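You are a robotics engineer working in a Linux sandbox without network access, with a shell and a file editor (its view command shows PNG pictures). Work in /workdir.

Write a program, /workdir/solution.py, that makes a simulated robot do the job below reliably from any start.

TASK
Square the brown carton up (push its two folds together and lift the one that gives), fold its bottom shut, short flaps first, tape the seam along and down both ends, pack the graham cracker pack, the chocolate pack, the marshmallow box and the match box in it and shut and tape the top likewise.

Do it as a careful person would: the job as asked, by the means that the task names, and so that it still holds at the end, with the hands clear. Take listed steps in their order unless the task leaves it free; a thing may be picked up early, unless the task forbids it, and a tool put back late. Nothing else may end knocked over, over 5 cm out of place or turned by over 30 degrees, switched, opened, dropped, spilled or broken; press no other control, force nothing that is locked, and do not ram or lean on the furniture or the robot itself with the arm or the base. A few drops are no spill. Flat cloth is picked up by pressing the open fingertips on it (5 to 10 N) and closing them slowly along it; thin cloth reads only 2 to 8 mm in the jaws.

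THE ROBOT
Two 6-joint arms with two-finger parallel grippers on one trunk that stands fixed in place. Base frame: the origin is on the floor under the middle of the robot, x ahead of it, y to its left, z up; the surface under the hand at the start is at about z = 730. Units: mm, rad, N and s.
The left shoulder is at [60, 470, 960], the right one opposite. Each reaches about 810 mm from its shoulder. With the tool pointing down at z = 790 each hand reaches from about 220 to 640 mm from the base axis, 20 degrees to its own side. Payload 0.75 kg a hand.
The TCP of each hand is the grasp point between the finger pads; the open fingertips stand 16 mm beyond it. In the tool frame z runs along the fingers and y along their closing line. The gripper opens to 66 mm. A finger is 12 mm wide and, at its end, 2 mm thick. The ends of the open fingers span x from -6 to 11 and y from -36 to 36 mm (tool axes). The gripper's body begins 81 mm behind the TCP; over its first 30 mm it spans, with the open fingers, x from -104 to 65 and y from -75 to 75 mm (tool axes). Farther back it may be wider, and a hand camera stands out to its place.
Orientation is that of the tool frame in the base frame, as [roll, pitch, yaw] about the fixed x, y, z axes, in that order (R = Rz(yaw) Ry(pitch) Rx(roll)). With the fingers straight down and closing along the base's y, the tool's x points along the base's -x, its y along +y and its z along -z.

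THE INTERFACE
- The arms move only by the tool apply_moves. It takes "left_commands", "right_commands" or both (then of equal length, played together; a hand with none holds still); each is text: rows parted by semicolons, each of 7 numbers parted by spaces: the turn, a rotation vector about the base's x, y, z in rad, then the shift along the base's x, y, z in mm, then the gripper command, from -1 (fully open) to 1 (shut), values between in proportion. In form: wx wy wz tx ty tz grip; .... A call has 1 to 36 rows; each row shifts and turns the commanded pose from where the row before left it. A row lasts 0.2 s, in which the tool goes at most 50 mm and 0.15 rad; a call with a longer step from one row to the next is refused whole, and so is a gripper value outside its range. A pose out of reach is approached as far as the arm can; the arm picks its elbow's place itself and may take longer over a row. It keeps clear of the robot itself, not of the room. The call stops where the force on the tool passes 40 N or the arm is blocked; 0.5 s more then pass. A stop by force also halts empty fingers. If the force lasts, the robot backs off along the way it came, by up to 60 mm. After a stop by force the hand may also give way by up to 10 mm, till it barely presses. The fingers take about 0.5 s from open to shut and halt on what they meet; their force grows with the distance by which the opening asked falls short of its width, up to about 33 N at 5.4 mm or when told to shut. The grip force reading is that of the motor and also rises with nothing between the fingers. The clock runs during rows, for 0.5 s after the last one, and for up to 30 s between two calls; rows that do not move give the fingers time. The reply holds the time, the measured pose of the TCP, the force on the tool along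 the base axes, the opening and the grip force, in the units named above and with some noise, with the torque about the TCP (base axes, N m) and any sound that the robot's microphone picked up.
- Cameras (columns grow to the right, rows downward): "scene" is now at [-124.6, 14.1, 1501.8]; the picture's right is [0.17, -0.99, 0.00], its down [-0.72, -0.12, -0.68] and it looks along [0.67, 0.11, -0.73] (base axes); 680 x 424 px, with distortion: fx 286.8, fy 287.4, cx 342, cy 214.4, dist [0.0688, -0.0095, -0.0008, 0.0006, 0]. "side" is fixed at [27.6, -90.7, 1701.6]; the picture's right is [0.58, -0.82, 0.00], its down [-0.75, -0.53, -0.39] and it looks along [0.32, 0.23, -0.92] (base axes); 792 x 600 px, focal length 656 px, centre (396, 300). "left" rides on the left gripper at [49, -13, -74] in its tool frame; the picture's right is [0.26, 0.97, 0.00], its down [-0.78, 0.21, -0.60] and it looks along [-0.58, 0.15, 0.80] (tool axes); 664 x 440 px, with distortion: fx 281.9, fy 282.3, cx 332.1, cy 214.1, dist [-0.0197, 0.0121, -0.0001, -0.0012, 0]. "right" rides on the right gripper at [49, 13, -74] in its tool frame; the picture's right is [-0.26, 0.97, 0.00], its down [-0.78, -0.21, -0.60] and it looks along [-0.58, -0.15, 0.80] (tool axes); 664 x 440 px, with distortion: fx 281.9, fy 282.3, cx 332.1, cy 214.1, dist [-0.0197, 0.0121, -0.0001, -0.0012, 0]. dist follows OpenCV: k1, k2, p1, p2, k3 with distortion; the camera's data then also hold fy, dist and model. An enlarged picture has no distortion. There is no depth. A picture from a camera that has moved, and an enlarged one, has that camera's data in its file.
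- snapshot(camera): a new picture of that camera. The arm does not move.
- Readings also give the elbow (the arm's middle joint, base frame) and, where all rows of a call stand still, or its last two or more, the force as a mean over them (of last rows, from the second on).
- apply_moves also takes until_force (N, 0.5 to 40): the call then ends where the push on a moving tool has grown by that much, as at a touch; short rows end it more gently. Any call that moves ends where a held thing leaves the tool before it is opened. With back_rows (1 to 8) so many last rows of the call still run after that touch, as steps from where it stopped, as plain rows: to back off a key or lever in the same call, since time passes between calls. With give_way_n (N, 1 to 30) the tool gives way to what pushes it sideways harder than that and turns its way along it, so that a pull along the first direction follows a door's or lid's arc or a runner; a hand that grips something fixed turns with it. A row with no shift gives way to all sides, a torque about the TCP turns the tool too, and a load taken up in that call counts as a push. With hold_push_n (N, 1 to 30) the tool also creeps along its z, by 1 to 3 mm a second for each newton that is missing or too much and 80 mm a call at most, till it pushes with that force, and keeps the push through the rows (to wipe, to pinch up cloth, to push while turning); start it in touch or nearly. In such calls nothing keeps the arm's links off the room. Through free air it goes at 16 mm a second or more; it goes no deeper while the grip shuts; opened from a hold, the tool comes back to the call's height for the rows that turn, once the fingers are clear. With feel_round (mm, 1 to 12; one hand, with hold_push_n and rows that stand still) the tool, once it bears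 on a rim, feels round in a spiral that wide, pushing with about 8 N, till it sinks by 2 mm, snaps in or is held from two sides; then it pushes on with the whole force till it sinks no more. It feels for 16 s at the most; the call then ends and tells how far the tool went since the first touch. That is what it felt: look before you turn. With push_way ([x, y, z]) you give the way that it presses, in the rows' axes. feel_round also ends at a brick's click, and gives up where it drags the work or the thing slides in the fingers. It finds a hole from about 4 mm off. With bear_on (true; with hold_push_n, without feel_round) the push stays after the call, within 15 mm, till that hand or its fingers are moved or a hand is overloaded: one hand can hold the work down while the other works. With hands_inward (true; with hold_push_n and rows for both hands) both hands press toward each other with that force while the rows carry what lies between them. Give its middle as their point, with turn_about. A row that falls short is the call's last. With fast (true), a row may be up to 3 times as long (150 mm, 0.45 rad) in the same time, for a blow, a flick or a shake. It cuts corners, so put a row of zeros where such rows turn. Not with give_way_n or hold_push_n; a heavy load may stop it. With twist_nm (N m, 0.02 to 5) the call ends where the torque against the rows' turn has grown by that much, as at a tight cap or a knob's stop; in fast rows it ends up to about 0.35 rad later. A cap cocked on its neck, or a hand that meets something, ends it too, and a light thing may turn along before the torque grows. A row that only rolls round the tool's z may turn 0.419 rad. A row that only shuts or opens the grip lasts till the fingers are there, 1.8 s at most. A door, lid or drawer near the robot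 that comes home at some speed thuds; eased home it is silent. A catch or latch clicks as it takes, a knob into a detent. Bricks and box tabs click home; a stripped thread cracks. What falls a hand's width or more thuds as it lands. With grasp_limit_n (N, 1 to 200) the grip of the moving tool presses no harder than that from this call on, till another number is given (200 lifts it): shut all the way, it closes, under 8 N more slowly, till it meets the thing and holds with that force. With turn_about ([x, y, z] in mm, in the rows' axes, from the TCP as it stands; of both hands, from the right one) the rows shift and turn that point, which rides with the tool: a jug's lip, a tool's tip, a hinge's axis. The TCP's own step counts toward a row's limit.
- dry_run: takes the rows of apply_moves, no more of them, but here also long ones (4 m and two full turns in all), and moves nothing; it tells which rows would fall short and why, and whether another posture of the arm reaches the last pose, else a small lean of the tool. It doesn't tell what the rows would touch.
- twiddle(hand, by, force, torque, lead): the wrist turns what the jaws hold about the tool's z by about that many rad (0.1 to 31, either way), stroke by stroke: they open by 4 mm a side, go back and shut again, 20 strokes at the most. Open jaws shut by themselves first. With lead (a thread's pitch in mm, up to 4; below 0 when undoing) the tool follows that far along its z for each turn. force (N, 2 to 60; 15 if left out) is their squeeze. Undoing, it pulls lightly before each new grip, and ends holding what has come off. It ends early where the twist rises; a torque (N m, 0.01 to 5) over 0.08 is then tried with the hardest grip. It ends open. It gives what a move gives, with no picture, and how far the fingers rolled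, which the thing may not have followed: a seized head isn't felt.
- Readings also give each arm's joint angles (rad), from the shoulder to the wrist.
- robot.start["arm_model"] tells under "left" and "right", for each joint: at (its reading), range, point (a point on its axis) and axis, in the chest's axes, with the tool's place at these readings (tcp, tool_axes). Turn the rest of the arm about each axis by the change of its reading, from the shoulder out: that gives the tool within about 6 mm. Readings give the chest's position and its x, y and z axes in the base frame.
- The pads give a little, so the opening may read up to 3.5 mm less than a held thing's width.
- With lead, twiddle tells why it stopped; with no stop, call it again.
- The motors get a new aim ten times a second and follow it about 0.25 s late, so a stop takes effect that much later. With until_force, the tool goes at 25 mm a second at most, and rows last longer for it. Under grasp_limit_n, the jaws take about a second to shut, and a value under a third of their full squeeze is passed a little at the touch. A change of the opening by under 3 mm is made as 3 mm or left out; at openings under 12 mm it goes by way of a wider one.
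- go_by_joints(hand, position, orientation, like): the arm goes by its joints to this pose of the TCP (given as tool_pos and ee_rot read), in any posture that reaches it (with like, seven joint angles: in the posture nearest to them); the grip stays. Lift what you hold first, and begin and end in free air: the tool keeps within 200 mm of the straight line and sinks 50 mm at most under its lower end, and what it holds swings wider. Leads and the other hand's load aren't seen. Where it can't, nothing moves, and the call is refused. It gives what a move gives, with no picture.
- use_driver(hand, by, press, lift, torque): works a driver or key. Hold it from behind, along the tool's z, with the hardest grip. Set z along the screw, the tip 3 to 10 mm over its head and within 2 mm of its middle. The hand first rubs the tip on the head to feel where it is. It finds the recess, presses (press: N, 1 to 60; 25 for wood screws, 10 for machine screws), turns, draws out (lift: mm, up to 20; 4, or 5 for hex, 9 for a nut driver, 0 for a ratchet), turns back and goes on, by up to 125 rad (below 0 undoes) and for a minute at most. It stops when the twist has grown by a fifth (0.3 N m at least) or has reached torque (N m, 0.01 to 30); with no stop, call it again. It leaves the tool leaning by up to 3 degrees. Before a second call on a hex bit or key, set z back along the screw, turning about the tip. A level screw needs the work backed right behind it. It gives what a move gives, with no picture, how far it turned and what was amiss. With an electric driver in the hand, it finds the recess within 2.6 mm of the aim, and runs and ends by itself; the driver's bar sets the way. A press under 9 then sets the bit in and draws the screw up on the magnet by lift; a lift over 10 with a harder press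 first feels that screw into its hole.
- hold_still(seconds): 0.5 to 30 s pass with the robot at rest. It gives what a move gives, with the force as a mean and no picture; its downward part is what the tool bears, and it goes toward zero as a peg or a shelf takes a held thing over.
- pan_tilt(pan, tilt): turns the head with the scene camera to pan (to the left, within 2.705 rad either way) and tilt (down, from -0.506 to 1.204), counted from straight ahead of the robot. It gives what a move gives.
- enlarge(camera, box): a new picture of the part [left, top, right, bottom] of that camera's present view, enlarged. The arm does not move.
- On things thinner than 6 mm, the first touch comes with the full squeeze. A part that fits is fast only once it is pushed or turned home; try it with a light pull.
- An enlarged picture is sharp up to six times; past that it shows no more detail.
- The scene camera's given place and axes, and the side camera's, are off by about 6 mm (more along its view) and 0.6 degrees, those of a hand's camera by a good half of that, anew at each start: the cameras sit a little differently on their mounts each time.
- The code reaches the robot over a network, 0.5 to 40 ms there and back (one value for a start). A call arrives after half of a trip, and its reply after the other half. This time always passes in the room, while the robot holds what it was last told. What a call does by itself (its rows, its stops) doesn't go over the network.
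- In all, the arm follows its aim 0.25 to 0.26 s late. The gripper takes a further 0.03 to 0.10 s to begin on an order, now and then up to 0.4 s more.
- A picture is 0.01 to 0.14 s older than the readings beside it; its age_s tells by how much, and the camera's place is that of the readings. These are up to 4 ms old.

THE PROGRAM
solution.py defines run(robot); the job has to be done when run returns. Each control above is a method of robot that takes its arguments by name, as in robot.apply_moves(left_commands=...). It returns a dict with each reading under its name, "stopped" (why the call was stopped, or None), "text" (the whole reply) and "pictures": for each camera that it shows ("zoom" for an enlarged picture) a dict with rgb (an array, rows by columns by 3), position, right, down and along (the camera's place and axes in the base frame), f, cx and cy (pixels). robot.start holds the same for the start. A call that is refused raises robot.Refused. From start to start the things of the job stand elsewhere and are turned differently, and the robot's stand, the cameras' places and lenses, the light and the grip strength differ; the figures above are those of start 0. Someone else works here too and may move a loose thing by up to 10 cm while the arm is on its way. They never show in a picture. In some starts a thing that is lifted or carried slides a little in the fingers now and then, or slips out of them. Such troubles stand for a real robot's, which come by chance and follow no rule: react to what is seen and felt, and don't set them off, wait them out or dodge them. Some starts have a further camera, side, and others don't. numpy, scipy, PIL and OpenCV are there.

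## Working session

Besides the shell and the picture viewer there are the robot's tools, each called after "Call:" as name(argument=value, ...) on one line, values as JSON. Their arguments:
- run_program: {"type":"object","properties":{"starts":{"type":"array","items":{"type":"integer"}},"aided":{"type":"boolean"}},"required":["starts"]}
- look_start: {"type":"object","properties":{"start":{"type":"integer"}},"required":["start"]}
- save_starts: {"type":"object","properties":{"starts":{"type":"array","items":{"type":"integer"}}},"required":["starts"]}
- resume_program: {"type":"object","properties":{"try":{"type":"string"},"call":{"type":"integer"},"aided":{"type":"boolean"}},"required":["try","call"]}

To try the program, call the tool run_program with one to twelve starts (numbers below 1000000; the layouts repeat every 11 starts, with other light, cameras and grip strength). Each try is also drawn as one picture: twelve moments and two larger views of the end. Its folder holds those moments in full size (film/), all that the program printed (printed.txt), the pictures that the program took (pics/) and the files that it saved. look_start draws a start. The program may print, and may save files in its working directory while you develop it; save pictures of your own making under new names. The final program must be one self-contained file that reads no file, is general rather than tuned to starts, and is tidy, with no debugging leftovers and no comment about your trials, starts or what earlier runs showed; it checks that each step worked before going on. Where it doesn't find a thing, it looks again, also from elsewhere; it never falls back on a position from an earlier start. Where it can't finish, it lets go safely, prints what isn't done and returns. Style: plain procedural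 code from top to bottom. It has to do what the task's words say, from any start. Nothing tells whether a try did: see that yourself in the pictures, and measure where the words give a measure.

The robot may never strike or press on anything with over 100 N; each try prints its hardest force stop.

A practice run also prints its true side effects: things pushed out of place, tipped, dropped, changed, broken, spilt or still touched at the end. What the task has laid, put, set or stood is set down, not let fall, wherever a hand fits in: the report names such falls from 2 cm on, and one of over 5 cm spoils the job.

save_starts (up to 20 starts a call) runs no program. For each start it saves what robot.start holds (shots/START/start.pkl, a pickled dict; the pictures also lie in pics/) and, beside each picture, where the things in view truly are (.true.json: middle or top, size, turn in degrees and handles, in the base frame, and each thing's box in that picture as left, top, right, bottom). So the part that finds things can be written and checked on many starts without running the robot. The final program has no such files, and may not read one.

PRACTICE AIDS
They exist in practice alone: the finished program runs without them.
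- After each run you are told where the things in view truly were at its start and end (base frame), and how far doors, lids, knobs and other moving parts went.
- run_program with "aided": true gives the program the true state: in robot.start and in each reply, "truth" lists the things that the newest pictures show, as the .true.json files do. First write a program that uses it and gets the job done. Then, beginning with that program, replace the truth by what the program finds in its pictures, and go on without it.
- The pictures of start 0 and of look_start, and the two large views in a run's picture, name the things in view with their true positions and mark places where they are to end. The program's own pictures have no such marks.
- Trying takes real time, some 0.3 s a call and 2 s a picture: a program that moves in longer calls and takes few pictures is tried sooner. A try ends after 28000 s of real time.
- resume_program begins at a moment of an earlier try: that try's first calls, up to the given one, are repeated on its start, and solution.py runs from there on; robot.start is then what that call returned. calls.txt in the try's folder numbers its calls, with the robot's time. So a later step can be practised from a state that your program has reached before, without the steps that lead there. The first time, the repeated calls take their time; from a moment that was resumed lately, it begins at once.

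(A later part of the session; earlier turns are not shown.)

```bash
cd /workdir && cat src/3see.py src/4survey.py src/9dev.py dev/build.py dev/stubs.py
```

```text
# ---------------------------------------------------------------- seeing

# hue from, hue to (degrees, counted on past 360), saturation from, saturation to, least brightness
COLOURS = {'card': (18, 48, 0.25, 0.64, 0.18), 'table': (56, 175, 0.08, 0.36, 0.14), 'paper': (0, 360, 0, 0.2, 0.5),
           'green': (70, 135, 0.40, 1, 0.12), 'purple': (250, 322, 0.25, 1, 0.12), 'pink': (322, 368, 0.18, 0.56, 0.35),
           'yellow': (35, 58, 0.62, 1, 0.3), 'red': (350, 374, 0.58, 1, 0.15), 'roll': (15, 36, 0.68, 1, 0.15)}
CORNERS = np.array([[x, y, z] for x in (-0.5, 0.5) for y in (-0.5, 0.5) for z in (-0.5, 0.5)])
MOUNT_SPREAD = {'left': vec(2.5, 2.5, 5, 0.005, 0.005, 0.005), 'right': vec(2.5, 2.5, 5, 0.005, 0.005, 0.005),
                'scene': vec(4, 4, 8, 0.008, 0.008, 0.008)}
OFFSET_SPREAD = np.radians([0.7, 0.5, 0.5, 2.5, 2, 2.5])

LENGTH, WIDTH, HEIGHT, FLAP, BOARD = 230., 160., 100., 80., 3.5

mount_error = {camera: np.zeros(6) for camera in MOUNT_SPREAD}


def as_view(camera, picture):
    """A picture without distortion, with what is needed to place its camera."""
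    view = dict(picture, camera=camera, place=np.array(picture['position']),
                axes=np.column_stack([picture['right'], picture['down'], picture['along']]))
    view['hsv'] = cv2.cvtColor(cv2.GaussianBlur(picture['rgb'].astype(np.float32) / 255, (0, 0), 0.8), cv2.COLOR_RGB2HSV)
    if camera in HANDS:
        p, R = read_pose(camera)
        view.update(joints=read_joints(camera), place=R.T @ (view['place'] - p), axes=R.T @ view['axes'])
    return view


def eye(view):
    """The calibrated place and axes of the camera that took a view."""
    camera = view['camera']
    error = mount_error[camera]
    place, axes = view['place'] + view['axes'] @ error[:3], view['axes'] @ rotation(error[3:])
    if camera in HANDS:
        p, R = forward(camera, view['joints'] + joint_offset[camera])
        return p + R @ place, R @ axes
    return place, axes


def project(view, points):
    place, axes = eye(view)
    local = (points - place) @ axes
    return local[..., :2] / np.maximum(local[..., 2:], 15) * view['f'] + vec(view['cx'], view['cy'])


def hand_view(hand):
    reply = state['robot'].enlarge(camera=hand, box=state['full'][hand])
    return as_view(hand, reply['pictures']['zoom'])


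def scene_view(point, width):
    """An enlarged picture from the head, about `width` mm across at a point."""
    whole = state['scene']
    rows, columns = whole['rgb'].shape[:2]
    half = min(width * whole['f'] / np.linalg.norm(point - whole['place']), columns) / 2 * vec(1, rows / columns)
    middle = np.clip(project(whole, point), half, vec(columns, rows) - half)
    reply = state['robot'].enlarge(camera='scene', box=[int(v) for v in np.r_[middle - half, middle + half]])
    return as_view('scene', reply['pictures']['zoom'])


def mask(view, *colours):
    hue, saturation, brightness = cv2.split(view['hsv'])
    found = np.zeros(hue.shape, bool)
    for colour in colours:
        first, last, pale, strong, dark = COLOURS[colour]
        found |= ((hue - first) % 360 <= last - first) & (saturation >= pale) & (saturation <= strong) & (brightness >= dark)
    return found.astype(np.uint8)


def rim(view, colour, beyond=('table',), most=250):
    """Pixels where a colour borders on others, each with its outward direction."""
    square = lambda side: np.ones((side, side), np.uint8)
    inside = cv2.morphologyEx(mask(view, colour), cv2.MORPH_OPEN, square(4), anchor=(-1, -1))
    inside = cv2.dilate(inside, square(3)) & mask(view, colour)
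    outside = cv2.morphologyEx(mask(view, *beyond), cv2.MORPH_OPEN, square(5))
    rows, columns = np.nonzero(inside & ~cv2.erode(inside, square(3)) & cv2.dilate(outside, square(7)))
    keep = slice(None, None, 1 + len(rows) // most)
    rows, columns = rows[keep], columns[keep]
    soft = cv2.GaussianBlur(inside.astype(np.float32), (0, 0), 2)
    outward = -np.column_stack([cv2.Sobel(soft, -1, *order)[rows, columns] for order in ((1, 0), (0, 1))])
    outward /= np.linalg.norm(outward, axis=1, keepdims=True) + 1e-9
    return np.column_stack([columns, rows]) + 0.5 + 0.6 * outward, outward


def off_outline(view, parts, pixels):
    """How far pixels lie outside the outline of convex parts, and which way that outline faces there."""
    distance, facing = np.full(len(pixels), np.inf), np.zeros((len(pixels), 2))
    for flat in project(view, np.asarray(parts)):
        corners = flat[cv2.convexHull(flat.astype(np.float32), returnPoints=False)[:, 0]]
        sides = np.roll(corners, -1, axis=0) - corners
        normals = sides[:, ::-1] * vec(1, -1) / (np.linalg.norm(sides, axis=1, keepdims=True) + 1e-9)
        beyond = pixels @ normals.T - (corners * normals).sum(axis=1)
        nearer = beyond.max(axis=1) < distance
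        distance[nearer], facing[nearer] = beyond.max(axis=1)[nearer], normals[beyond.argmax(axis=1)[nearer]]
    return distance, facing


def fit_outlines(rims, shapes, guess, spread, gates=(40, 15, 5, 2.5)):
    """Fit numbers to rims (view, shape's name, pixels, outward); shapes(numbers) gives the parts under each name.

    Returns the numbers, their uncertainty and how many pixels agree."""
    guess, spread = np.asarray(guess, float), np.asarray(spread, float)
    scaled = np.zeros(len(guess))
    for gate in gates:
        parts, kept = shapes(guess + spread * scaled), []
        for view, name, pixels, outward in rims:
            distance, facing = off_outline(view, parts[name], pixels)
            kept.append((view, name, pixels[(np.abs(distance) < gate) & ((facing * outward).sum(axis=1) > 0.7)]))

        def misses(numbers):
            parts = shapes(guess + spread * numbers)
            distance = np.concatenate([off_outline(view, parts[name], pixels)[0] for view, name, pixels in kept])
            return np.r_[np.sign(distance) * np.sqrt(np.log1p((5 * distance / gate) ** 2)) * gate / 15, numbers]

        solved = least_squares(misses, scaled, diff_step=None, max_nfev=12, ftol=1e-3, method='trf')
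        scaled = solved.x
    doubt = spread * np.sqrt(np.diag(np.linalg.inv(solved.jac.T @ solved.jac)))
    shapes(guess + spread * scaled)
    return guess + spread * scaled, doubt, sum(len(pixels) for _, _, pixels in kept)


def placed(parts, pose):
    """Parts given about a point on the table, put at a pose (x, y, yaw in degrees)."""
    return np.asarray(parts) @ turn(Z, pose[2]).T + vec(pose[0], pose[1], TABLE)


def slab(start, end, half):
    """A board that runs from one (x, z) to another, with its inner face there, `half` to either side in y."""
    along = unit(np.subtract(end, start))
    return [[x - along[1] * t, y, z + along[0] * t] for x, z in (start, end) for y in (-half, half) for t in (0, BOARD)]


def lying(angle):
    """The tube on its side, about its left fold, with the short walls at an angle to the table."""
    left, low, rise = vec(0, BOARD), vec(LENGTH, BOARD), WIDTH * vec(np.cos(np.radians(angle)), np.sin(np.radians(angle)))
    return [slab(low, left, 132.5), slab(left, left + rise, 128.5), slab(left + rise, low + rise, 132.5), slab(low + rise, low, 128.5)]


def block(size, middle=None):
    return CORNERS * size + (size[2] / 2 * Z if middle is None else middle)


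def blobs(view, colour, height, fill=9):
    """Patches of a colour on the table, the largest first, as (middle, long and short side, yaw of the long side)."""
    grid = np.stack(np.meshgrid(np.arange(150, 800, 2.), np.arange(-720, 520, 2.), [TABLE + height]), axis=-1)[:, :, 0]
    pixels = (project(view, grid) - 0.5).astype(np.float32)
    plan_view = cv2.remap(mask(view, colour), pixels[..., 0], pixels[..., 1], cv2.INTER_NEAREST)
    plan_view = cv2.morphologyEx(plan_view, cv2.MORPH_OPEN, np.ones((3, 3), np.uint8))
    plan_view = cv2.morphologyEx(plan_view, cv2.MORPH_CLOSE, np.ones((fill, fill), np.uint8))
    found = []
    for contour in sorted(cv2.findContours(plan_view, cv2.RETR_EXTERNAL, cv2.CHAIN_APPROX_SIMPLE)[0], key=cv2.contourArea)[::-1]:
        middle, sides, yaw = cv2.minAreaRect(contour)
        found.append((grid[0, 0, :2] + 2 * vec(*middle), 2 * max(sides), 2 * min(sides), yaw + 90 * (sides[1] > sides[0])))
    return found


def calibrate(views, flat):
    """Find the joints' offsets and the cameras' mounts from views of the flat carton; returns its pose."""
    def shapes(numbers):
        for k, hand in enumerate(HANDS):
            joint_offset[hand] = numbers[3 + 6 * k:9 + 6 * k]
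        for k, camera in enumerate(MOUNT_SPREAD):
            mount_error[camera] = numbers[15 + 6 * k:21 + 6 * k]
        return {'flat': placed(lying(2), numbers)}

    rims = [(view, 'flat', *rim(view, 'card', most=150)) for view in views]
    spread = np.r_[15, 15, 2, OFFSET_SPREAD, OFFSET_SPREAD, np.concatenate(list(MOUNT_SPREAD.values()))]
    return fit_outlines(rims, shapes, np.r_[flat, np.zeros(30)], spread, gates=(60, 30, 12, 5, 2.5))


# ---------------------------------------------------------------- taking stock

PARKED = {'left': (vec(260, 520, 1050), DOWN), 'right': (vec(260, -520, 1050), DOWN)}
LENS = {'left': vec(49, -13, -74), 'right': vec(49, 13, -74)}
GAZE = {'left': vec(-0.40, 0.10, 0.91), 'right': vec(-0.40, -0.10, 0.91)}
SIDE = {'left': 1, 'right': -1}


def park(*hands):
    for hand in hands:
        if np.linalg.norm(aim(hand)[0] - PARKED[hand][0]) > 5:
            travel(hand, PARKED[hand])


def viewpoint(hand, place, target, roll):
    """The fingertip pose that puts a hand's camera at a place, with a target in the free part of its picture."""
    R = frame(target - place, Y) @ turn(Z, roll) @ frame(GAZE[hand], Y).T
    return place + R @ (TIP * Z - LENS[hand]), R


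def find_flat():
    """The flat carton's pose: the middle of its left fold, and the yaw of the way to the right one."""
    view = scene_view(vec(400, -60, TABLE), 900)
    for middle, long, short, yaw in blobs(view, 'card', 8, fill=5):
        if 340 < long < 440 and 190 < short < 310:
            yaw = yaw % 180 - 180
            guess = np.r_[middle - 195 * (turn(Z, yaw) @ X)[:2], yaw]
            pose, _, count = fit_outlines([(view, 'flat', *rim(view, 'card'))], lambda pose: {'flat': placed(lying(2), pose)},
                                          guess, (20, 20, 5))
            if count > 60:
                return pose, view
    raise Trouble('the flat carton is not in sight')


def survey():
    """Look at the flat carton from many postures, to learn where the hands and the cameras truly are."""
    jaws(66, 66)
    park(*HANDS)
    state['robot'].pan_tilt(pan=-0.04, tilt=0.9)
    state['scene'] = as_view('scene', state['robot'].snapshot(camera='scene')['pictures']['scene'])
    for _ in range(3):
        flat, overview = find_flat()
        middle, views = placed(195 * X, flat), [overview]
        for hand in HANDS:
            places = [vec(x, SIDE[hand] * y, z) for x, y, z in ((250, 0, 1020), (300, 170, 1040), (460, 120, 1060), (390, -40, 1080))]
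            poses = [viewpoint(hand, place, middle, roll) for place in places for roll in range(0, 360, 45)]
            options = [q for q in (posture(hand, pose) for pose in poses) if q is not None and clear(hand, [q])]
            chosen = options[:1]
            while len(chosen) < 10:
                chosen.append(max(options, key=lambda q: min(np.abs((q - c) * vec(2, 2, 2, 2, 2, 1)).sum() for c in chosen)))
            while chosen:
                chosen.sort(key=lambda q: -np.abs(q - state[hand]['q']).max())
                way = blend(state[hand]['q'], chosen.pop())
                if clear(hand, way) and play({hand: way}):
                    views.append(hand_view(hand))
            park(hand)
        if np.abs(find_flat()[0] - flat).max() < 2:
            break
    numbers, doubt, count = calibrate(views, flat)
    note('calibrated', len(views), count, 'flat', numbers[:3], 'offsets', np.degrees(numbers[3:15]), 'scene', numbers[27:30], np.degrees(numbers[30:]))
    for hand in HANDS:
        state[hand]['q'] = state[hand]['q'] + joint_offset[hand]
    if count < 40 * len(views):
        raise Trouble('the cameras do not agree about the carton')


# ---- dev only
import builtins, pickle, time, base64, traceback, zlib
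np.set_printoptions(precision=1, suppress=True, linewidth=220)
TRUTH={}; CALLS=[0]; HEARD=[]
def note(*a):
    with open('log.txt','a') as f: builtins.print(*[round(float(x),1) if isinstance(x,(float,np.floating)) else x for x in a],file=f)
class Counting:
    def __init__(s,r): s.r=r; s.start=r.start; s.Refused=r.Refused
    def __getattr__(s,n):
        def f(**k):
            CALLS[0]+=1; r=getattr(s.r,n)(**k)
            if r.get('pictures'): state['now']={t['name']:t for t in r.get('truth',[])}; TRUTH.update(state['now'])
            for l in r.get('text','').split('\n'):
                if l.startswith('heard'): HEARD.append(l[7:40])
            return r
        return f
def rep(tag='',*hands):
    note(tag,*[f"{h[0]} tip{tip(h)} err{tip(h)-aim(h)[0]} F{np.round(force(h))} gap{gap(h):.0f}" for h in hands or HANDS],*HEARD); HEARD.clear()
def qs(*hands): note('  q',*[np.round(joints(h),2).tolist() for h in hands or HANDS])
def brief(tag=''):
    o=[]
    for n,t in state.get('now',{}).items():
        n=n.replace('brown carton','')
        if n=='': o.append(f"C{[int(v) for v in t['centre']]} yaw{t['yaw']:g} tilt{t['tilt']:g}")
        elif 'now' in t and (abs(t['now'])>2 or 'wall' in n) and 'back wall' not in n and not ('right wall' in n and 'brown carton left wall' in state['now']): o.append(f"{''.join(w[0] for w in n.split())}={t['now']:.0f}")
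    note('   T',tag,' '.join(o),*HEARD); HEARD.clear()
def tr(name):
    t=next((t for n,t in TRUTH.items() if name in n and ('centre' in t or 'top' in t)),None); return t and (t.get('centre',t.get('top')),t.get('yaw'),t.get('tilt'))
def dlook(P=(400,-60,830),w=700,tag=''):
    v=scene_view(vec(*P),w); brief(tag); return v
def checkpoint(name):
    d={k:v for k,v in state.items() if k not in('robot','reading','scene','now')}
    if 'scene' in state: d['scene']=dict(state['scene'],hsv=None,rgb=np.zeros(state['scene']['rgb'].shape[:2],bool))
    pickle.dump((CALLS[0],d,joint_offset,mount_error,TRUTH),open(f'cp_{name}.pkl','wb'))
def run(robot):
    robot=Counting(robot); TRUTH.update({t['name']:t for t in robot.start.get('truth',[])})
    if RESUME:
        CALLS[0],d,jo,me,T=pickle.loads(zlib.decompress(base64.b64decode(RESUME))); state.update(d,robot=robot,reading=robot.start); joint_offset.update(jo); mount_error.update(me); TRUTH.update(T)
    else: begin(robot)
    try:
        for name in STEPS:
            t=time.time(); note('==',name,'call',CALLS[0],'t',state['reading']['t']); eval(name if '(' in name else name+'()'); checkpoint(name.split('(')[0]+''.join(c for c in name.partition('(')[2] if c.isalnum()))
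        note('== end call',CALLS[0],'t',state['reading']['t'])
    except Exception as e:
        note('FAILED',repr(e),' < '.join(f'{f.name}:{f.lineno}' for f in traceback.extract_tb(e.__traceback__)[:0:-1]))
        try: dlook(w=900,tag='failed')
        except Exception: pass
    if BYE:
        try:
            state.pop('bulk',0)
            for h in HANDS:
                if gap(h)>3: jaws(**{h:66})
                if aim(h)[0][2]<950:
                    try: shift(h,100*Z)
                    except Trouble: pass
                swing(**{h:(vec(60,SIDE[h]*850,1150),DOWN@turn(Z,-SIDE[h]*90))})
        except Exception as e: note('bye',repr(e))
        robot.pan_tilt(pan=2.6,tilt=-0.4)
#!/usr/bin/env python3
# build.py [-r RUN CHECKPOINT] [-x extra.py] [-k] step step ...
import sys,glob,pickle,base64,zlib,py_compile,os
os.chdir('/workdir'); a=sys.argv[1:]; res='None'; extra=''; bye=True
while a and a[0][0]=='-':
    if a[0]=='-r':
        run=glob.glob(f'runs/{a[1]}*')[0]; b=open(f'{run}/cp_{a[2]}.pkl','rb').read(); res=repr(base64.b64encode(zlib.compress(b)).decode()); print('resume',run[5:],'call',pickle.loads(b)[0]); a=a[3:]
    elif a[0]=='-x': extra+=open(a[1]).read(); a=a[2:]
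    elif a[0]=='-k': bye=False; a=a[1:]
if len(a)==1 and ':' in a[0]:
    allsteps=open('dev/steps.txt').read().split(); i,j=a[0].split(':'); a=allsteps[allsteps.index(i) if i else 0:allsteps.index(j)+1 if j else None]
open('solution.py','w').write(''.join(open(f).read() for f in sorted(glob.glob('src/*.py')))+extra+f'\nSTEPS={a!r}\nBYE={bye}\nRESUME={res}\n')
py_compile.compile('solution.py',doraise=True)
def fit_outlines(rims,shapes,guess,spread,gates=None):
    shapes(np.asarray(guess,float)); return np.asarray(guess,float),np.asarray(spread,float)*.02,200*len(rims)
def calibrate(views,flat): return np.r_[flat,np.zeros(30)],np.zeros(33),200*len(views)
def rim(*a,**k): return np.zeros((100,2)),np.zeros((100,2))
def find_flat():
    t=T['brown carton']; return state.get('flat',np.r_[placed(-115*X,(*t['centre'][:2],t['yaw']))[:2],t['yaw']]),scene_view(vec(400,-60,TABLE),900)
```

```bash
cd /workdir; cat dev/mock.py
```

```text
import sys,pickle,json,glob,os,numpy as np,traceback
os.makedirs('/tmp/mock',exist_ok=True); os.chdir('/tmp/mock')
def one(st):
    if os.path.exists('log.txt'): os.remove('log.txt')
    G={}; exec(compile(open('/workdir/solution.py').read(),'solution.py','exec'),G)
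    start=pickle.load(open(f'/workdir/shots/{st}/start.pkl','rb')); T={}
    for f in glob.glob(f'/workdir/shots/{st}/pics/*.true.json'):
        for t in json.load(open(f))['things']: T[t['name']]=t
    GUN={2:(470,-415,5),4:(535,-439,-3),5:(438,-366,33),7:(480,-440,5),8:(414,-388,-8),9:(420,-400,10),10:(474,-416,10)}
    if 'red tape gun' not in T: g=GUN[st]; T['red tape gun']=dict(name='red tape gun',centre=[g[0],g[1],759],yaw=g[2],tilt=0)
    start['truth']=list(T.values())
    class Rb:
        class Refused(Exception): pass
        def __init__(s): s.start=start; s.r=dict(start); s.r['stopped']=None; s.r['text']=''; s.n=0
        def put(s,h):
            q=G['state'][h]['q']-G['joint_offset'][h]; p,R=G['forward'](h,q)
            s.r[h+'_tool_pos']=list(p); s.r[h+'_ee_rot']=list(G['Rotation'].from_matrix(R).as_euler('xyz'))
            s.r[h+'_joint angles']=list(np.insert(q*G['JOINT_SIGN'][h],2,0)); s.r[h+'_finger_gap']=G['state'][h]['gap']
        def apply_moves(s,**k):
            s.n+=1
            for h in('left','right'):
                if h+'_commands' in k:
                    A=np.array([[float(x) for x in r.split()] for r in k[h+'_commands'].split(';')])
                    if np.linalg.norm(A[:,3:6],axis=1).max()>50 or np.linalg.norm(A[:,:3],axis=1).max()>.15: print('ROW TOO LONG')
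                s.put(h)
            s.r['t']=round(s.r['t']+.5+.2*len(A),1); return dict(s.r)
        def enlarge(s,camera,box):
            assert box[2]>box[0] and box[3]>box[1] and min(box)>=0,box
            return {'pictures':{'zoom':start['pictures'][camera]},'truth':start['truth']}
        def snapshot(s,camera): return {'pictures':{camera:start['pictures'][camera]},'truth':start['truth']}
        def __getattr__(s,n): return lambda **k: dict(s.r,pictures=None)
    rb=Rb()
    if G['RESUME']:
        _,d,jo,_,_=pickle.loads(G['zlib'].decompress(G['base64'].b64decode(G['RESUME']))); G['state'].update(d); G['joint_offset'].update(jo); rb.put('left'); rb.put('right'); start.update(rb.r)
    G['T']=T; exec(open('/workdir/dev/stubs.py').read(),G)
    G['run'](rb); L=open('log.txt').read()
    print(st,[l for l in L.split('\n') if l.startswith('FAILED')] or 'ok',rb.n,'moves',rb.r['t'],'s')
    if 'v' in sys.argv: print(L)
for a in sys.argv[1:]:
    if a=='all': [one(s) for s in range(11)]
    elif a!='v': one(int(a))
```

```bash
cd /workdir && for f in sq up fold e36 gn2 e27; do echo "#### $f"; cat dev/$f.py; done
```

```text
#### sq
def table_touch(*hands):
    todo=list(hands)
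    for k in range(12):
        move(**{h:(aim(h)[0]-2*Z,aim(h)[1]) for h in todo})
        todo=[h for h in todo if tip(h)[2]-aim(h)[0][2]<4]
        if not todo: break
def edge_frame(d,lean):
    R=frame(leaning(d,lean),np.cross(Z,d))
    return R if R[:,0]@d>0 else R@np.diag([-1,-1,1])
def ang():
    dsnap('scene'); t=truth('brown carton left wall') or truth('brown carton right wall'); return t['now'] if t else 180-truth('brown carton back wall')['now']
def carton():
    t=truth('brown carton'); C=vec(*t['centre'][:2],TABLE); e=turn(Z,t['yaw'])@X; return C,e,np.cross(Z,e)
def drag(C,yaw,C2,yaw2):
    def poses(t,z):
        c=C+(C2-C)*t; e=turn(Z,yaw+(yaw2-yaw)*t)@X
        return {'left':(c-70*e+z*Z,edge_frame(-Y,18)),'right':(c+215*e+z*Z,edge_frame(Y,18))}
    jaws(0,0); swing(**poses(0,140)); move(**poses(0,35),step=20); move(**poses(0,9),step=6)
    ts=np.linspace(0,1,5)[1:]
    move(**{h:[poses(t,9)[h] for t in ts] for h in HANDS},step=12); move(**poses(1,25),step=8); move(**poses(1,130)); dlook(tag='dragged')
def square():
    C,e,n=carton(); L=C-115*e; F=C+275*e
    RL=edge_frame(e,18); RR=near('right',F+30*Z,leaning(-e,25),e); oR=-33*RR[:,1]*np.sign(RR[:,1]@e)
    jaws(0,66)
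    swing(left=(L-13*e+130*Z,RL),right=(F+oR+16*e+130*Z,RR)); move(left=(L-13*e+12*Z,RL),right=(F+oR+16*e+12*Z,RR)); settle(*HANDS)
    table_touch(*HANDS); zr=tip('right')[2]-oR[2]
    go('right',(F+oR+12*e+(zr-TABLE+10)*Z,RR),step=5); settle('right',within=0.6)
    for k in range(12):
        shift('right',-2.5*e)
        if (tip('right')-aim('right')[0])@e>3.5: break
    P0=tip('right'); log('contact',P0-oR,zr); H=P0-160*e-5.6*Z
    def arc(th,s): a=np.radians(th); return H+(160-s)*(np.cos(a)*e+np.sin(a)*Z)
    pl=aim('left')[0]
    move(left=[(pl+9*e,RL),(pl+16*e,RL)],right=[(arc(4,12),RR),(arc(8,22),RR)],step=3)
    move(left=[(pl+15*e,RL),(pl+12*e,RL)],right=[(arc(14,20),RR),(arc(22,16),RR)],step=4); rep('right'); rep('left'); log(ang())
    RL2=edge_frame(e,26)
    move(left=(pl+3*Z+6*e,RL2),right=(arc(30,12),RR),step=10); rep('left')
    go('right',[(arc(th,s),RR) for th,s in ((40,11),(50,10),(60,9),(70,7),(77,6))],step=8); rep('right'); rep('left'); dlook(tag='77')
    pl,RL=aim('left'); go('left',[(pl-6*e+5*Z,RL),(pl+60*Z-25*e,RL)],step=6); go('left',(pl+230*Z-160*e,RL),step=25); dlook(tag='left away')
    go('right',[(arc(th,6),RR) for th in (85,95,105,113,121)],step=8); rep('right'); dlook(tag='121')
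    p=arc(124,0); p[2]=H[2]+113-6; go('right',(p,RR),step=6); rep('right'); dlook(tag='135')
    shift('right',120*Z,25); dlook(tag='rest')
#### up
def hang(C,e,n,theta,goal=vec(375,-70,0),skew=45):
    a=np.radians(theta); g=vec(80*np.cos(a),-95,80*np.sin(a)+2)
    c0=C+80*np.cos(a)*e+(80*np.sin(a)+3)*Z; P0=c0+turn(Z,np.degrees(np.arctan2(e[1],e[0])))@g; hinge=P0+45*n
    yaw0=np.degrees(np.arctan2(e[1],e[0])); yaw1=-180-skew
    K=lambda yaw,pitch: turn(Z,yaw)@turn(X,-pitch)
    def at(t,yaw,pitch,clear,T):
        c=c0+(goal-c0)*t; p=np.radians(pitch); c[2]=TABLE+131*np.sin(p)+82*np.cos(p)+clear
        return c+K(yaw,pitch)@g,K(yaw,pitch)@T
    def stages(T):
        out=[(P0,K(yaw0,25)@T),(hinge+K(yaw0,25)@vec(0,-45,0),K(yaw0,25)@T),at(0,yaw0,25,30,T)]
        for t in np.linspace(0,1,7)[1:]: out.append(at(t,yaw0+(-135-yaw0)*t*t,25+65*t,35,T))
        for t in np.linspace(0,1,7)[1:]: out.append(at(1,-135+(yaw1+135)*t,90,35-10*t,T))
        return out
    best=None
    for s in (1,-1):
        T=frame(Y,s*Z); st=stages(T); first=(P0-65*n+8*Z,st[0][1]); q=posture('right',first)
        pl=None if q is None else plan({'right':st},20,{'right':q})
        if pl and (best is None or np.abs(np.array(pl['right'])[:,5]).max()<best[0]): best=np.abs(np.array(pl['right'])[:,5]).max(),st,first,T
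    _,st,first,T=best
    jaws(right=56); swing(right=(first[0]+120*Z-40*Y,first[1])); go('right',first); go('right',st[0],step=15); settle('right')
    state['right']['gap']=0; go('right',st[1],step=6); jaws(right=0); rep('right')
    go('right',st[2],step=12)
    go('right',st[3:],step=20); rep('right')
    go('right',at(1,yaw1,90,2,T),step=6); rep('right')
    jaws(right=40); shift('right',70*Z); shift('right',-150*Y+30*Z)
#### fold
def box_now():
    dsnap('scene'); t=truth('brown carton inside')
    if MOCK(): return vec(375,-70,TABLE),turn(Z,-45)@X
    s=turn(Z,t['yaw'])@X
    return vec(*t['top'][:2],TABLE),s*np.sign(s[0])
def push_frame(u,lean,cam_down=True):
    R=frame(leaning(u,lean),np.cross(Z,u))
    return R if (R[2,0]<0)==cam_down else R@np.diag([-1,-1,1])
def short_arc(B,s,hz,phi,r=55,off=0,lean=48):
    a=np.radians(phi); out={}
    for h,u in (('right',-s),('left',s)):
        d=np.sin(a)*u+np.cos(a)*Z; nrm=-np.cos(a)*u+np.sin(a)*Z; R=push_frame(u,lean)
        out[h]=(B-113*u+hz*Z+r*d+(2+off+5.5*abs(R[:,0]@nrm))*nrm,R)
    return out
def many(poses): return {h:[p[h] for p in poses] for h in HANDS}
def side_frame(toward,lean,cam_down=True):
    return push_frame(unit(toward),lean,cam_down)
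def support(R,nrm): return 5.5*abs(R[:,0]@nrm)+2*abs(R[:,1]@nrm)
def long_arc(B,s,hz,phi,RR,r=62,off=0,along=(0,0)):
    w=np.cross(Z,s); a=np.radians(phi); out={}
    for (h,u),al in zip((('left',-w),('right',w)),along):
        d=np.sin(a)*u+np.cos(a)*Z; nrm=-np.cos(a)*u+np.sin(a)*Z; R=RR[h]
        out[h]=(B+al*s-81.5*u+hz*Z+r*d+(2+off+support(R,nrm))*nrm,R)
    return out
def yaw_box(B,s,B2,skew2,hz=182):
    y0=np.degrees(np.arctan2(s[1],s[0])); out=[]
    def at(t,dz):
        K=turn(Z,y0+(-skew2-y0)*t); return B+(B2-B)*t+K@vec(0,-81.5,hz+50+dz),K@DOWN
    jaws(right=50); swing(right=at(0,90)); go('right',at(0,0),step=15); settle('right'); jaws(right=0)
    go('right',[at(0,25),at(.5,28),at(1,25)],step=15); go('right',at(1,0),step=6); rep('right'); jaws(right=40); shift('right',90*Z)
def fold_long(B,s,hz):
    w=np.cross(Z,s); L=lambda tag='': dlook((400,-70,900),240,tag=tag)
    RR={'left':side_frame(-w+0.3*s,48),'right':side_frame(w-0.2*s,48)}
    A=lambda *a,**k: long_arc(B,s,hz,*a,RR,**k)
    state['left']['gap']=state['right']['gap']=0
    swing(**{h:(p+70*Z,R) for h,(p,R) in A(0,off=18).items()}); move(**A(0,off=14)); settle(*HANDS)
    move(**many([A(0,off=-5)]+[A(ph,off=-6) for ph in (15,30,45,60,75,90)]),step=8); rep('left'); rep('right'); L()
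    state['robot'].hold_still(seconds=10)
    move(**many([A(ph) for ph in (80,60,40)]),step=15); move(**{h:(aim(h)[0]+40*Z+60*sg*w,aim(h)[1]) for h,sg in zip(HANDS,(1,-1))}); L('held')
def hold_pose(B,s,hz,along,up,lean=50,skew=40):
    d=turn(Z,-skew)@s; R=push_frame(d,lean)
    return B+along*s+(hz+2+up+5.5*np.sin(np.radians(lean)))*Z,R
def fold_hold(B,s,hz):
    w=np.cross(Z,s); L=lambda tag='': dlook((400,-70,900),240,tag=tag)
    RR={'left':side_frame(-w+0.3*s,48),'right':side_frame(w-0.2*s,48)}
    A=lambda *a,**k: long_arc(B,s,hz,*a,RR,along=(-10,25),**k)
    state['left']['gap']=state['right']['gap']=0
    for h,(p,R) in A(0,off=18).items(): travel(h,(p+70*Z,R))
    move(**A(0,off=14)); settle(*HANDS)
    move(**many([A(0,off=-5)]+[A(ph,off=-6) for ph in (15,30,45,60,75,90)]),step=8); rep('left'); rep('right'); L()
    state['robot'].hold_still(seconds=10)
    go('left',[A(ph)['left'] for ph in (80,60,40)],step=15); state['left']['gap']=66
    def H(side,up): p,R=hold_pose(B,s,hz,-45,up); return p+side*w,R
    go('left',[H(25,75)]); go('left',[H(14,45),H(6,22),H(0,0),H(0,-22)],step=8); rep('left'); L('left on')
    p,R=aim('right'); go('right',[(p+25*Z,R),(p+70*Z-70*w,R)],step=15); L('right off')
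#### e36
def run(robot):
    begin(robot); C,e,n=carton(); yaw=truth('brown carton')['yaw']
    drag(C,yaw,vec(385,-10,730),-90)
    if MOCK(): truth('brown carton').update(centre=[385,-10,732],yaw=-90)
    square2()
    th=ang() if not MOCK() else 90; C,e,n=carton(); log('rest',th)
    hang(C,e,n,th)
    B,s=box_now(); log(B,s); L=lambda tag='': dlook((400,-70,900),240,tag=tag); A=lambda *a,**k: short_arc(B,s,178,*a,**k)
    jaws(0,0); swing(**{h:(p+50*Z,R) for h,(p,R) in A(0,off=14).items()}); move(**A(0,off=12)); settle(*HANDS)
    move(**many([A(ph) for ph in (0,15,30,45)]+[A(60,r=45,lean=32)]+[A(ph,r=42,lean=32 if ph<140 else 25) for ph in (75,90,105,120,135,150,165)]),step=8); L('bent')
    robot.hold_still(seconds=12)
    move(**many([A(ph,r=42,lean=32) for ph in (140,120,100,80,60)]),step=10); L('held')
#### gn2
from scipy.optimize import least_squares
ROLLER=vec(141.5,-50.5,0)
def gatt(yaw,pitch,roll=90): return turn(Z,yaw)@turn(Y,pitch)@turn(X,roll)
def set_grip(x0,lean,flip=False,z0=-24):
    Rt=turn(Y,lean)@DOWN@(np.diag([-1,-1,1]) if flip else np.eye(3))   # tool in gun axes
    state['inhand']=state['nominal']=(Rt.T@(ROLLER-vec(x0,-18,z0)),Rt.T)
def gp(ro,G):
    r,T=state['inhand']; R=G@T.T; return ro-R@r,R
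def gun_read():
    p,R=tip_pose('right'); r,T=state['inhand']; return p+R@r,R@T
def gun_true():
    G0=gun_read()[1]
    t=truth('red tape gun')
    if MOCK() or not t: return gun_read()
    c=vec(*t['centre']); d=vec(*t['handles'][0])-c
    def res(v):
        G=Rotation.from_rotvec(v).as_matrix()@G0
        return np.r_[G@vec(-94,-18,0)-d,1.0*(np.degrees(np.arccos(G[2,2]))-t['tilt']),np.hypot(*G[:2,0])*(np.degrees(wrap(np.arctan2(G[1,0],G[0,0])-np.radians(t['yaw'])))),v*2]
    G=Rotation.from_rotvec(least_squares(res,np.zeros(3)).x).as_matrix()@G0
    return c+G@ROLLER,G
def calibrate(use=True):
    find_true('red tape gun'); p,R=tip_pose('right'); ro,G=gun_true(); r0,T0=state['nominal']
    if use: state['inhand']=(R.T@(ro-p),R.T@G)
    log('inhand (gun axes) roller off',T0.T@(R.T@(ro-p)-r0),'turn',np.degrees(rotvec(T0.T@R.T@G)))
def on_nose(xy,G):
    c=abs(G[2,2]); return gp(vec(*xy[:2],TABLE+29*c+12*np.sqrt(1-c*c)),G)
def take_gun(c,yaw):
    Rg=turn(Z,yaw); ro=c+Rg@ROLLER; P,R=gp(ro,Rg)
    state['right']['gap']=50; swing(right=(P-130*R[:,2],R))
    go('right',(P-50*R[:,2],R)); go('right',(P,R),step=10); settle('right')
    jaws(right=0); rep('right'); calibrate(False)
    go('right',[on_nose(ro+t*vec(-20,40,0),gatt(yaw-(yaw+10)*t,40*t,90*t)) for t in np.linspace(0.1,1,10)],step=15); rep('right'); qs('right'); calibrate(False)
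    return ro+vec(-20,40,0)
#### e27
GUN_AT=(vec(480,-450,759),60)
def turn_gun(c,yaw,c2,yaw2):
    set_grip(-60,0,z0=-16)
    def at(t,dz=0):
        Rg=turn(Z,yaw+(yaw2-yaw)*t); p,R=gp(c+(c2-c)*t+Rg@ROLLER,Rg); return p+dz*Z,R
    state['right']['gap']=50; travel('right',at(0,120)); go('right',at(0,45)); go('right',at(0),step=10); settle('right'); jaws(right=0)
    go('right',[at(t,1) for t in np.linspace(0,1,7)[1:]],step=12); settle('right'); jaws(right=50); go('right',at(1,110))
def lift_gun(skew):
    c,yaw=GUN_AT; set_grip(-50,-36,z0=-12); Rg=turn(Z,yaw); ro=c+Rg@ROLLER; P,R=gp(ro,Rg)
    state['right']['gap']=50; travel('right',(P+90*Z,R)); go('right',(P+35*Z,R)); go('right',(P,R),step=10); settle('right'); jaws(right=0); rep('right'); calibrate(False)
    go('right',[on_nose(ro,gatt(yaw-(yaw+10)*t,55*t,90*t)) for t in np.linspace(0,1,11)[1:]],step=15); qs('right'); calibrate(False)
    return ro
```

```bash
cd /workdir && for f in tp e32 e33 flip; do echo "#### $f"; cat dev/$f.py; done; ls runs/083_start0 runs/083_start0/pics
```

```text
#### tp
heard=[]
def text():
    for l in state['reading'].get('text','').split('\n'):
        if l.startswith('heard'): heard.append(l[7:])
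def brief0(t=''): pass
def tape_setup(B,skew,h):
    global brief; brief=brief0
    s=turn(Z,-skew)@X; w=np.cross(Z,s); W=B+117*s+h*Z
    def L(tag='',cam=None,always=True):
        dlook((400,-100,900),260,'side') if cam=='side' else dlook((380,-100,880),200,'scene') if cam else dsnap('scene')
        ro,G=gun_true(); r=ro-W; t=truth('brown carton inside')
        if always or heard: log(tag,'roller %.0f %.0f %.0f'%(r@s,r@w,r[2]),'pitch %.0f'%np.degrees(np.arctan2(-G[2,0],G[:,0]@s)),'tq %.2f'%(state['reading']['right_ft_torque']@w),'F',np.round(force('right')),'gap',gap('right'),heard,t and (t['top'][:2],t['yaw']))
        heard.clear()
    P=lambda out,dz,pitch,side=0: gp(W+out*s+dz*Z+side*w,gatt(-skew,pitch))
    return s,w,W,L,P
def lift_gun2(c,yaw,grip=(-60,-45,True,-14)):
    set_grip(*grip); Rg=turn(Z,yaw); ro=c+Rg@ROLLER; P,R=gp(ro,Rg)
    state['right']['gap']=64; travel('right',(P+100*Z,R),like=vec(0,0,0,-1.8,-.8,-2.5)); go('right',(P+35*Z,R)); go('right',(P,R),step=10); settle('right'); jaws(right=0); calibrate(False)
    go('right',[on_nose(ro,gatt(yaw-(yaw+5)*t,55*t,90*t)) for t in np.linspace(0,1,11)[1:]],step=15); calibrate(False)
    return ro
#### e32
def run(robot):
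    begin(robot); B=vec(362,-122.5,730); s,w,W,L,P=tape_setup(B,12,184)
    if MOCK(): swing(left=hold_pose(B,s,182,-45,0),right=(vec(400,-300,1050),DOWN))
    shift('left',-27*Z,6); state['bulk']=(B,s,vec(120,86,190))
    ro=lift_gun2(vec(480,-451,759),60)
    go('right',gp(vec(520,-350,800),gatt(-8,60)),step=15); qs('right'); a=state['right']['q']; b=posture('right',P(25,0,80,-170))
    for q in np.linspace(a,b,6):
        p,R=forward('right',q); r,T=state['inhand']; log('  roller',p+TIP*R[:,2]+R@r,(R@T)[:,0])
    swing(right=P(25,0,80,-170)); qs('right')
    go('right',[P(25,25,85,-80),P(25,25,85)],step=20); settle('right',within=2); calibrate()
    go('right',[P(25,25,85),P(22,-58,85)],step=8); settle('right',within=2); L('free')
    for o in (5,-5,-15,-25): go('right',P(o,-58,85),step=4); L('press%d'%o)
    for z in (-50,-42,-34,-26,-18,-10,-2): go('right',P(-25,z,85),step=4); L('up')
    go('right',[P(20,-8,85),P(20,22,85),P(-8,22,80)],step=8); settle('right',within=2); calibrate(); L('above',1)
    go('right',P(-8,22,80),step=8); settle('right',within=2); go('right',P(-8,2,80),step=4); L('down')
    go('right',P(-70,2,80),step=4); L('top')
    shift('left',60*Z); go('left',(vec(400,250,1050),aim('left')[1])); L('left off')
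    go('right',[P(-228,2,65)],step=5); L('top2')
    go('right',[P(-228,25,65),P(-262,25,45),P(-262,0,25)],step=8); settle('right',within=2); calibrate()
    H=lambda up: hold_pose(B,s,182,30,up,lean=55,skew=80)
    swing(left=H(70)); go('left',H(5)); go('left',H(-26),step=6); go('right',P(-258,-4,22),step=4); settle('right',within=2); L('free')
    for o in (-240,-232,-224): go('right',P(o,-4,22),step=4); L('pressed')
    for z in (-12,-20,-28,-36,-44,-52,-60): go('right',P(-224,z,22),step=4); L('down')
    go('right',[P(-262,-55,25),P(-262,0,35)],step=6); L('off');  go('right',[P(-262,60,45),P(-262,60,60,-120)],step=12); L('away',1)
#### e33
def run(robot):
    global brief
    b0=brief; begin(robot); B=vec(361,-120.5,730); s,w,W,L,P=tape_setup(B,12,184); brief=b0; set_grip(-60,-45,True,-14)
    if MOCK(): swing(left=hold_pose(B,s,182,30,0,lean=55,skew=80),right=P(-262,60,60,-120))
    shift('left',70*Z); state['bulk']=(B,s,vec(120,86,190)); go('right',P(-120,60,70,-120)); settle('right',within=2); calibrate()
    ro,G=gun_true(); log('gun',ro,G); state['gunpose']=(ro,G); peek2('left',ro-G@vec(70,-30,0),G[:,2],260,330,'sideon'); ro,G=gun_true(); pickle.dump((ro,G),open('gun.pkl','wb'))
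    travel('left',(vec(330,250,1000),DOWN))
    go('right',P(25,0,80,-170)); set_grip(-60,-45,True,-14); yaw=55; ro=vec(480,-450,759)+turn(Z,yaw)@ROLLER
    swing(right=gp(vec(520,-350,800),gatt(-8,60)),like=vec(0,0,0,-2,-.8,.8))
    go('right',[on_nose(ro,gatt(yaw-(yaw+5)*t,55*t,90*t)) for t in np.linspace(1,0,11)],step=15); rep('right'); jaws(right=64); shift('right',110*Z); dlook(ro,260,tag='gun down')
    flip_box(B,s)
#### flip
def clamp(centre,s,swung,half,rise=0):
    """Both hands' shut fingers with their flat backs on the long walls of the carton."""
    w=np.cross(Z,s); back=turn(w,swung)@Z; a=np.radians(24)
    return {h:(centre-half*u+(h=='left')*rise*Z,frame(u*np.sin(a)-back*np.cos(a),-w)) for h,u in zip(HANDS,(-w,w))}
def carry(P0,s0,a0,P1,s1,a1,top,want=13):
    L=lambda tag: (rep('left',tag),rep('right'),dlook((380,-50,880),260,tag=tag))
    squeeze=lambda s: (tip('left')-aim('left')[0]-tip('right')+aim('right')[0])@np.cross(Z,s)
    state['left']['gap']=state['right']['gap']=0
    for h,(p,R) in clamp(P0,s0,a0,125).items(): travel(h,(p,R))
    move(**clamp(P0,s0,a0,100),step=15); settle(*HANDS)
    for half in np.arange(94,66,-2.):
        move(**clamp(P0,s0,a0,half),step=4)
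        if squeeze(s0)>want: break
    def at(t):
        p=P0+(P1-P0)*t; p[2]=TABLE+top
        return clamp(p,unit(s0+(s1-s0)*t),a0+(a1-a0)*t,half,3)
    L('clamped'); move(**at(0),step=10)
    for t in (1/3,2/3,1):
        move(**many([at(t-1/6),at(t)]),step=20); L('%.1f half %.1f'%(t,half))
        half+=np.clip(squeeze(unit(s0+(s1-s0)*t))-want,-6,6)/2
    move(**clamp(P1+20*Z,s1,a1,half,3),step=10); move(**clamp(P1-3*Z,s1,a1,half),step=4); L('down')
    move(**clamp(P1,s1,a1,125),step=8); L('free')
def flip_box(B,s):
    F=vec(385,0,TABLE)
    carry(B+130*Z,s,0,F+130*Z,X,0,145); state['bulk']=(F,X,vec(120,86,190))
    carry(F+126*Z,X,35,F+118.5*Z,X,-55,182); state['bulk']=(F+30*X,X,vec(95,86,240))
    carry(F+168*Z,X,35,F-30*X+58*Z,X,-55,190)
    move(**clamp(F+130*Z,X,-45,140)); dlook((380,-50,880),260,tag='end')
runs/083_start0:
calls.txt
cp_survey.pkl
cp_touches.pkl
film
film.png
log.txt
pics
printed.txt
solution.py

runs/083_start0/pics:
000_left.json
000_left.png
000_right.json
000_right.png
000_scene.json
000_scene.png
000_side.json
000_side.png
008_scene.json
008_scene.png
009_zoom.json
009_zoom.png
011_zoom.json
011_zoom.png
014_zoom.json
014_zoom.png
016_zoom.json
016_zoom.png
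019_zoom.json
019_zoom.png
021_zoom.json
021_zoom.png
024_zoom.json
024_zoom.png
026_zoom.json
026_zoom.png
029_zoom.json
029_zoom.png
035_zoom.json
035_zoom.png
038_zoom.json
038_zoom.png
044_zoom.json
044_zoom.png
046_zoom.json
046_zoom.png
049_zoom.json
049_zoom.png
051_zoom.json
051_zoom.png
054_zoom.json
054_zoom.png
056_zoom.json
056_zoom.png
059_zoom.json
059_zoom.png
061_zoom.json
061_zoom.png
063_zoom.json
063_zoom.png
066_zoom.json
066_zoom.png
070_zoom.json
070_zoom.png
071_zoom.json
071_zoom.png
073_zoom.json
073_zoom.png
074_zoom.json
074_zoom.png
076_zoom.json
076_zoom.png
078_zoom.json
078_zoom.png
082_zoom.json
082_zoom.png
086_zoom.json
086_zoom.png
```

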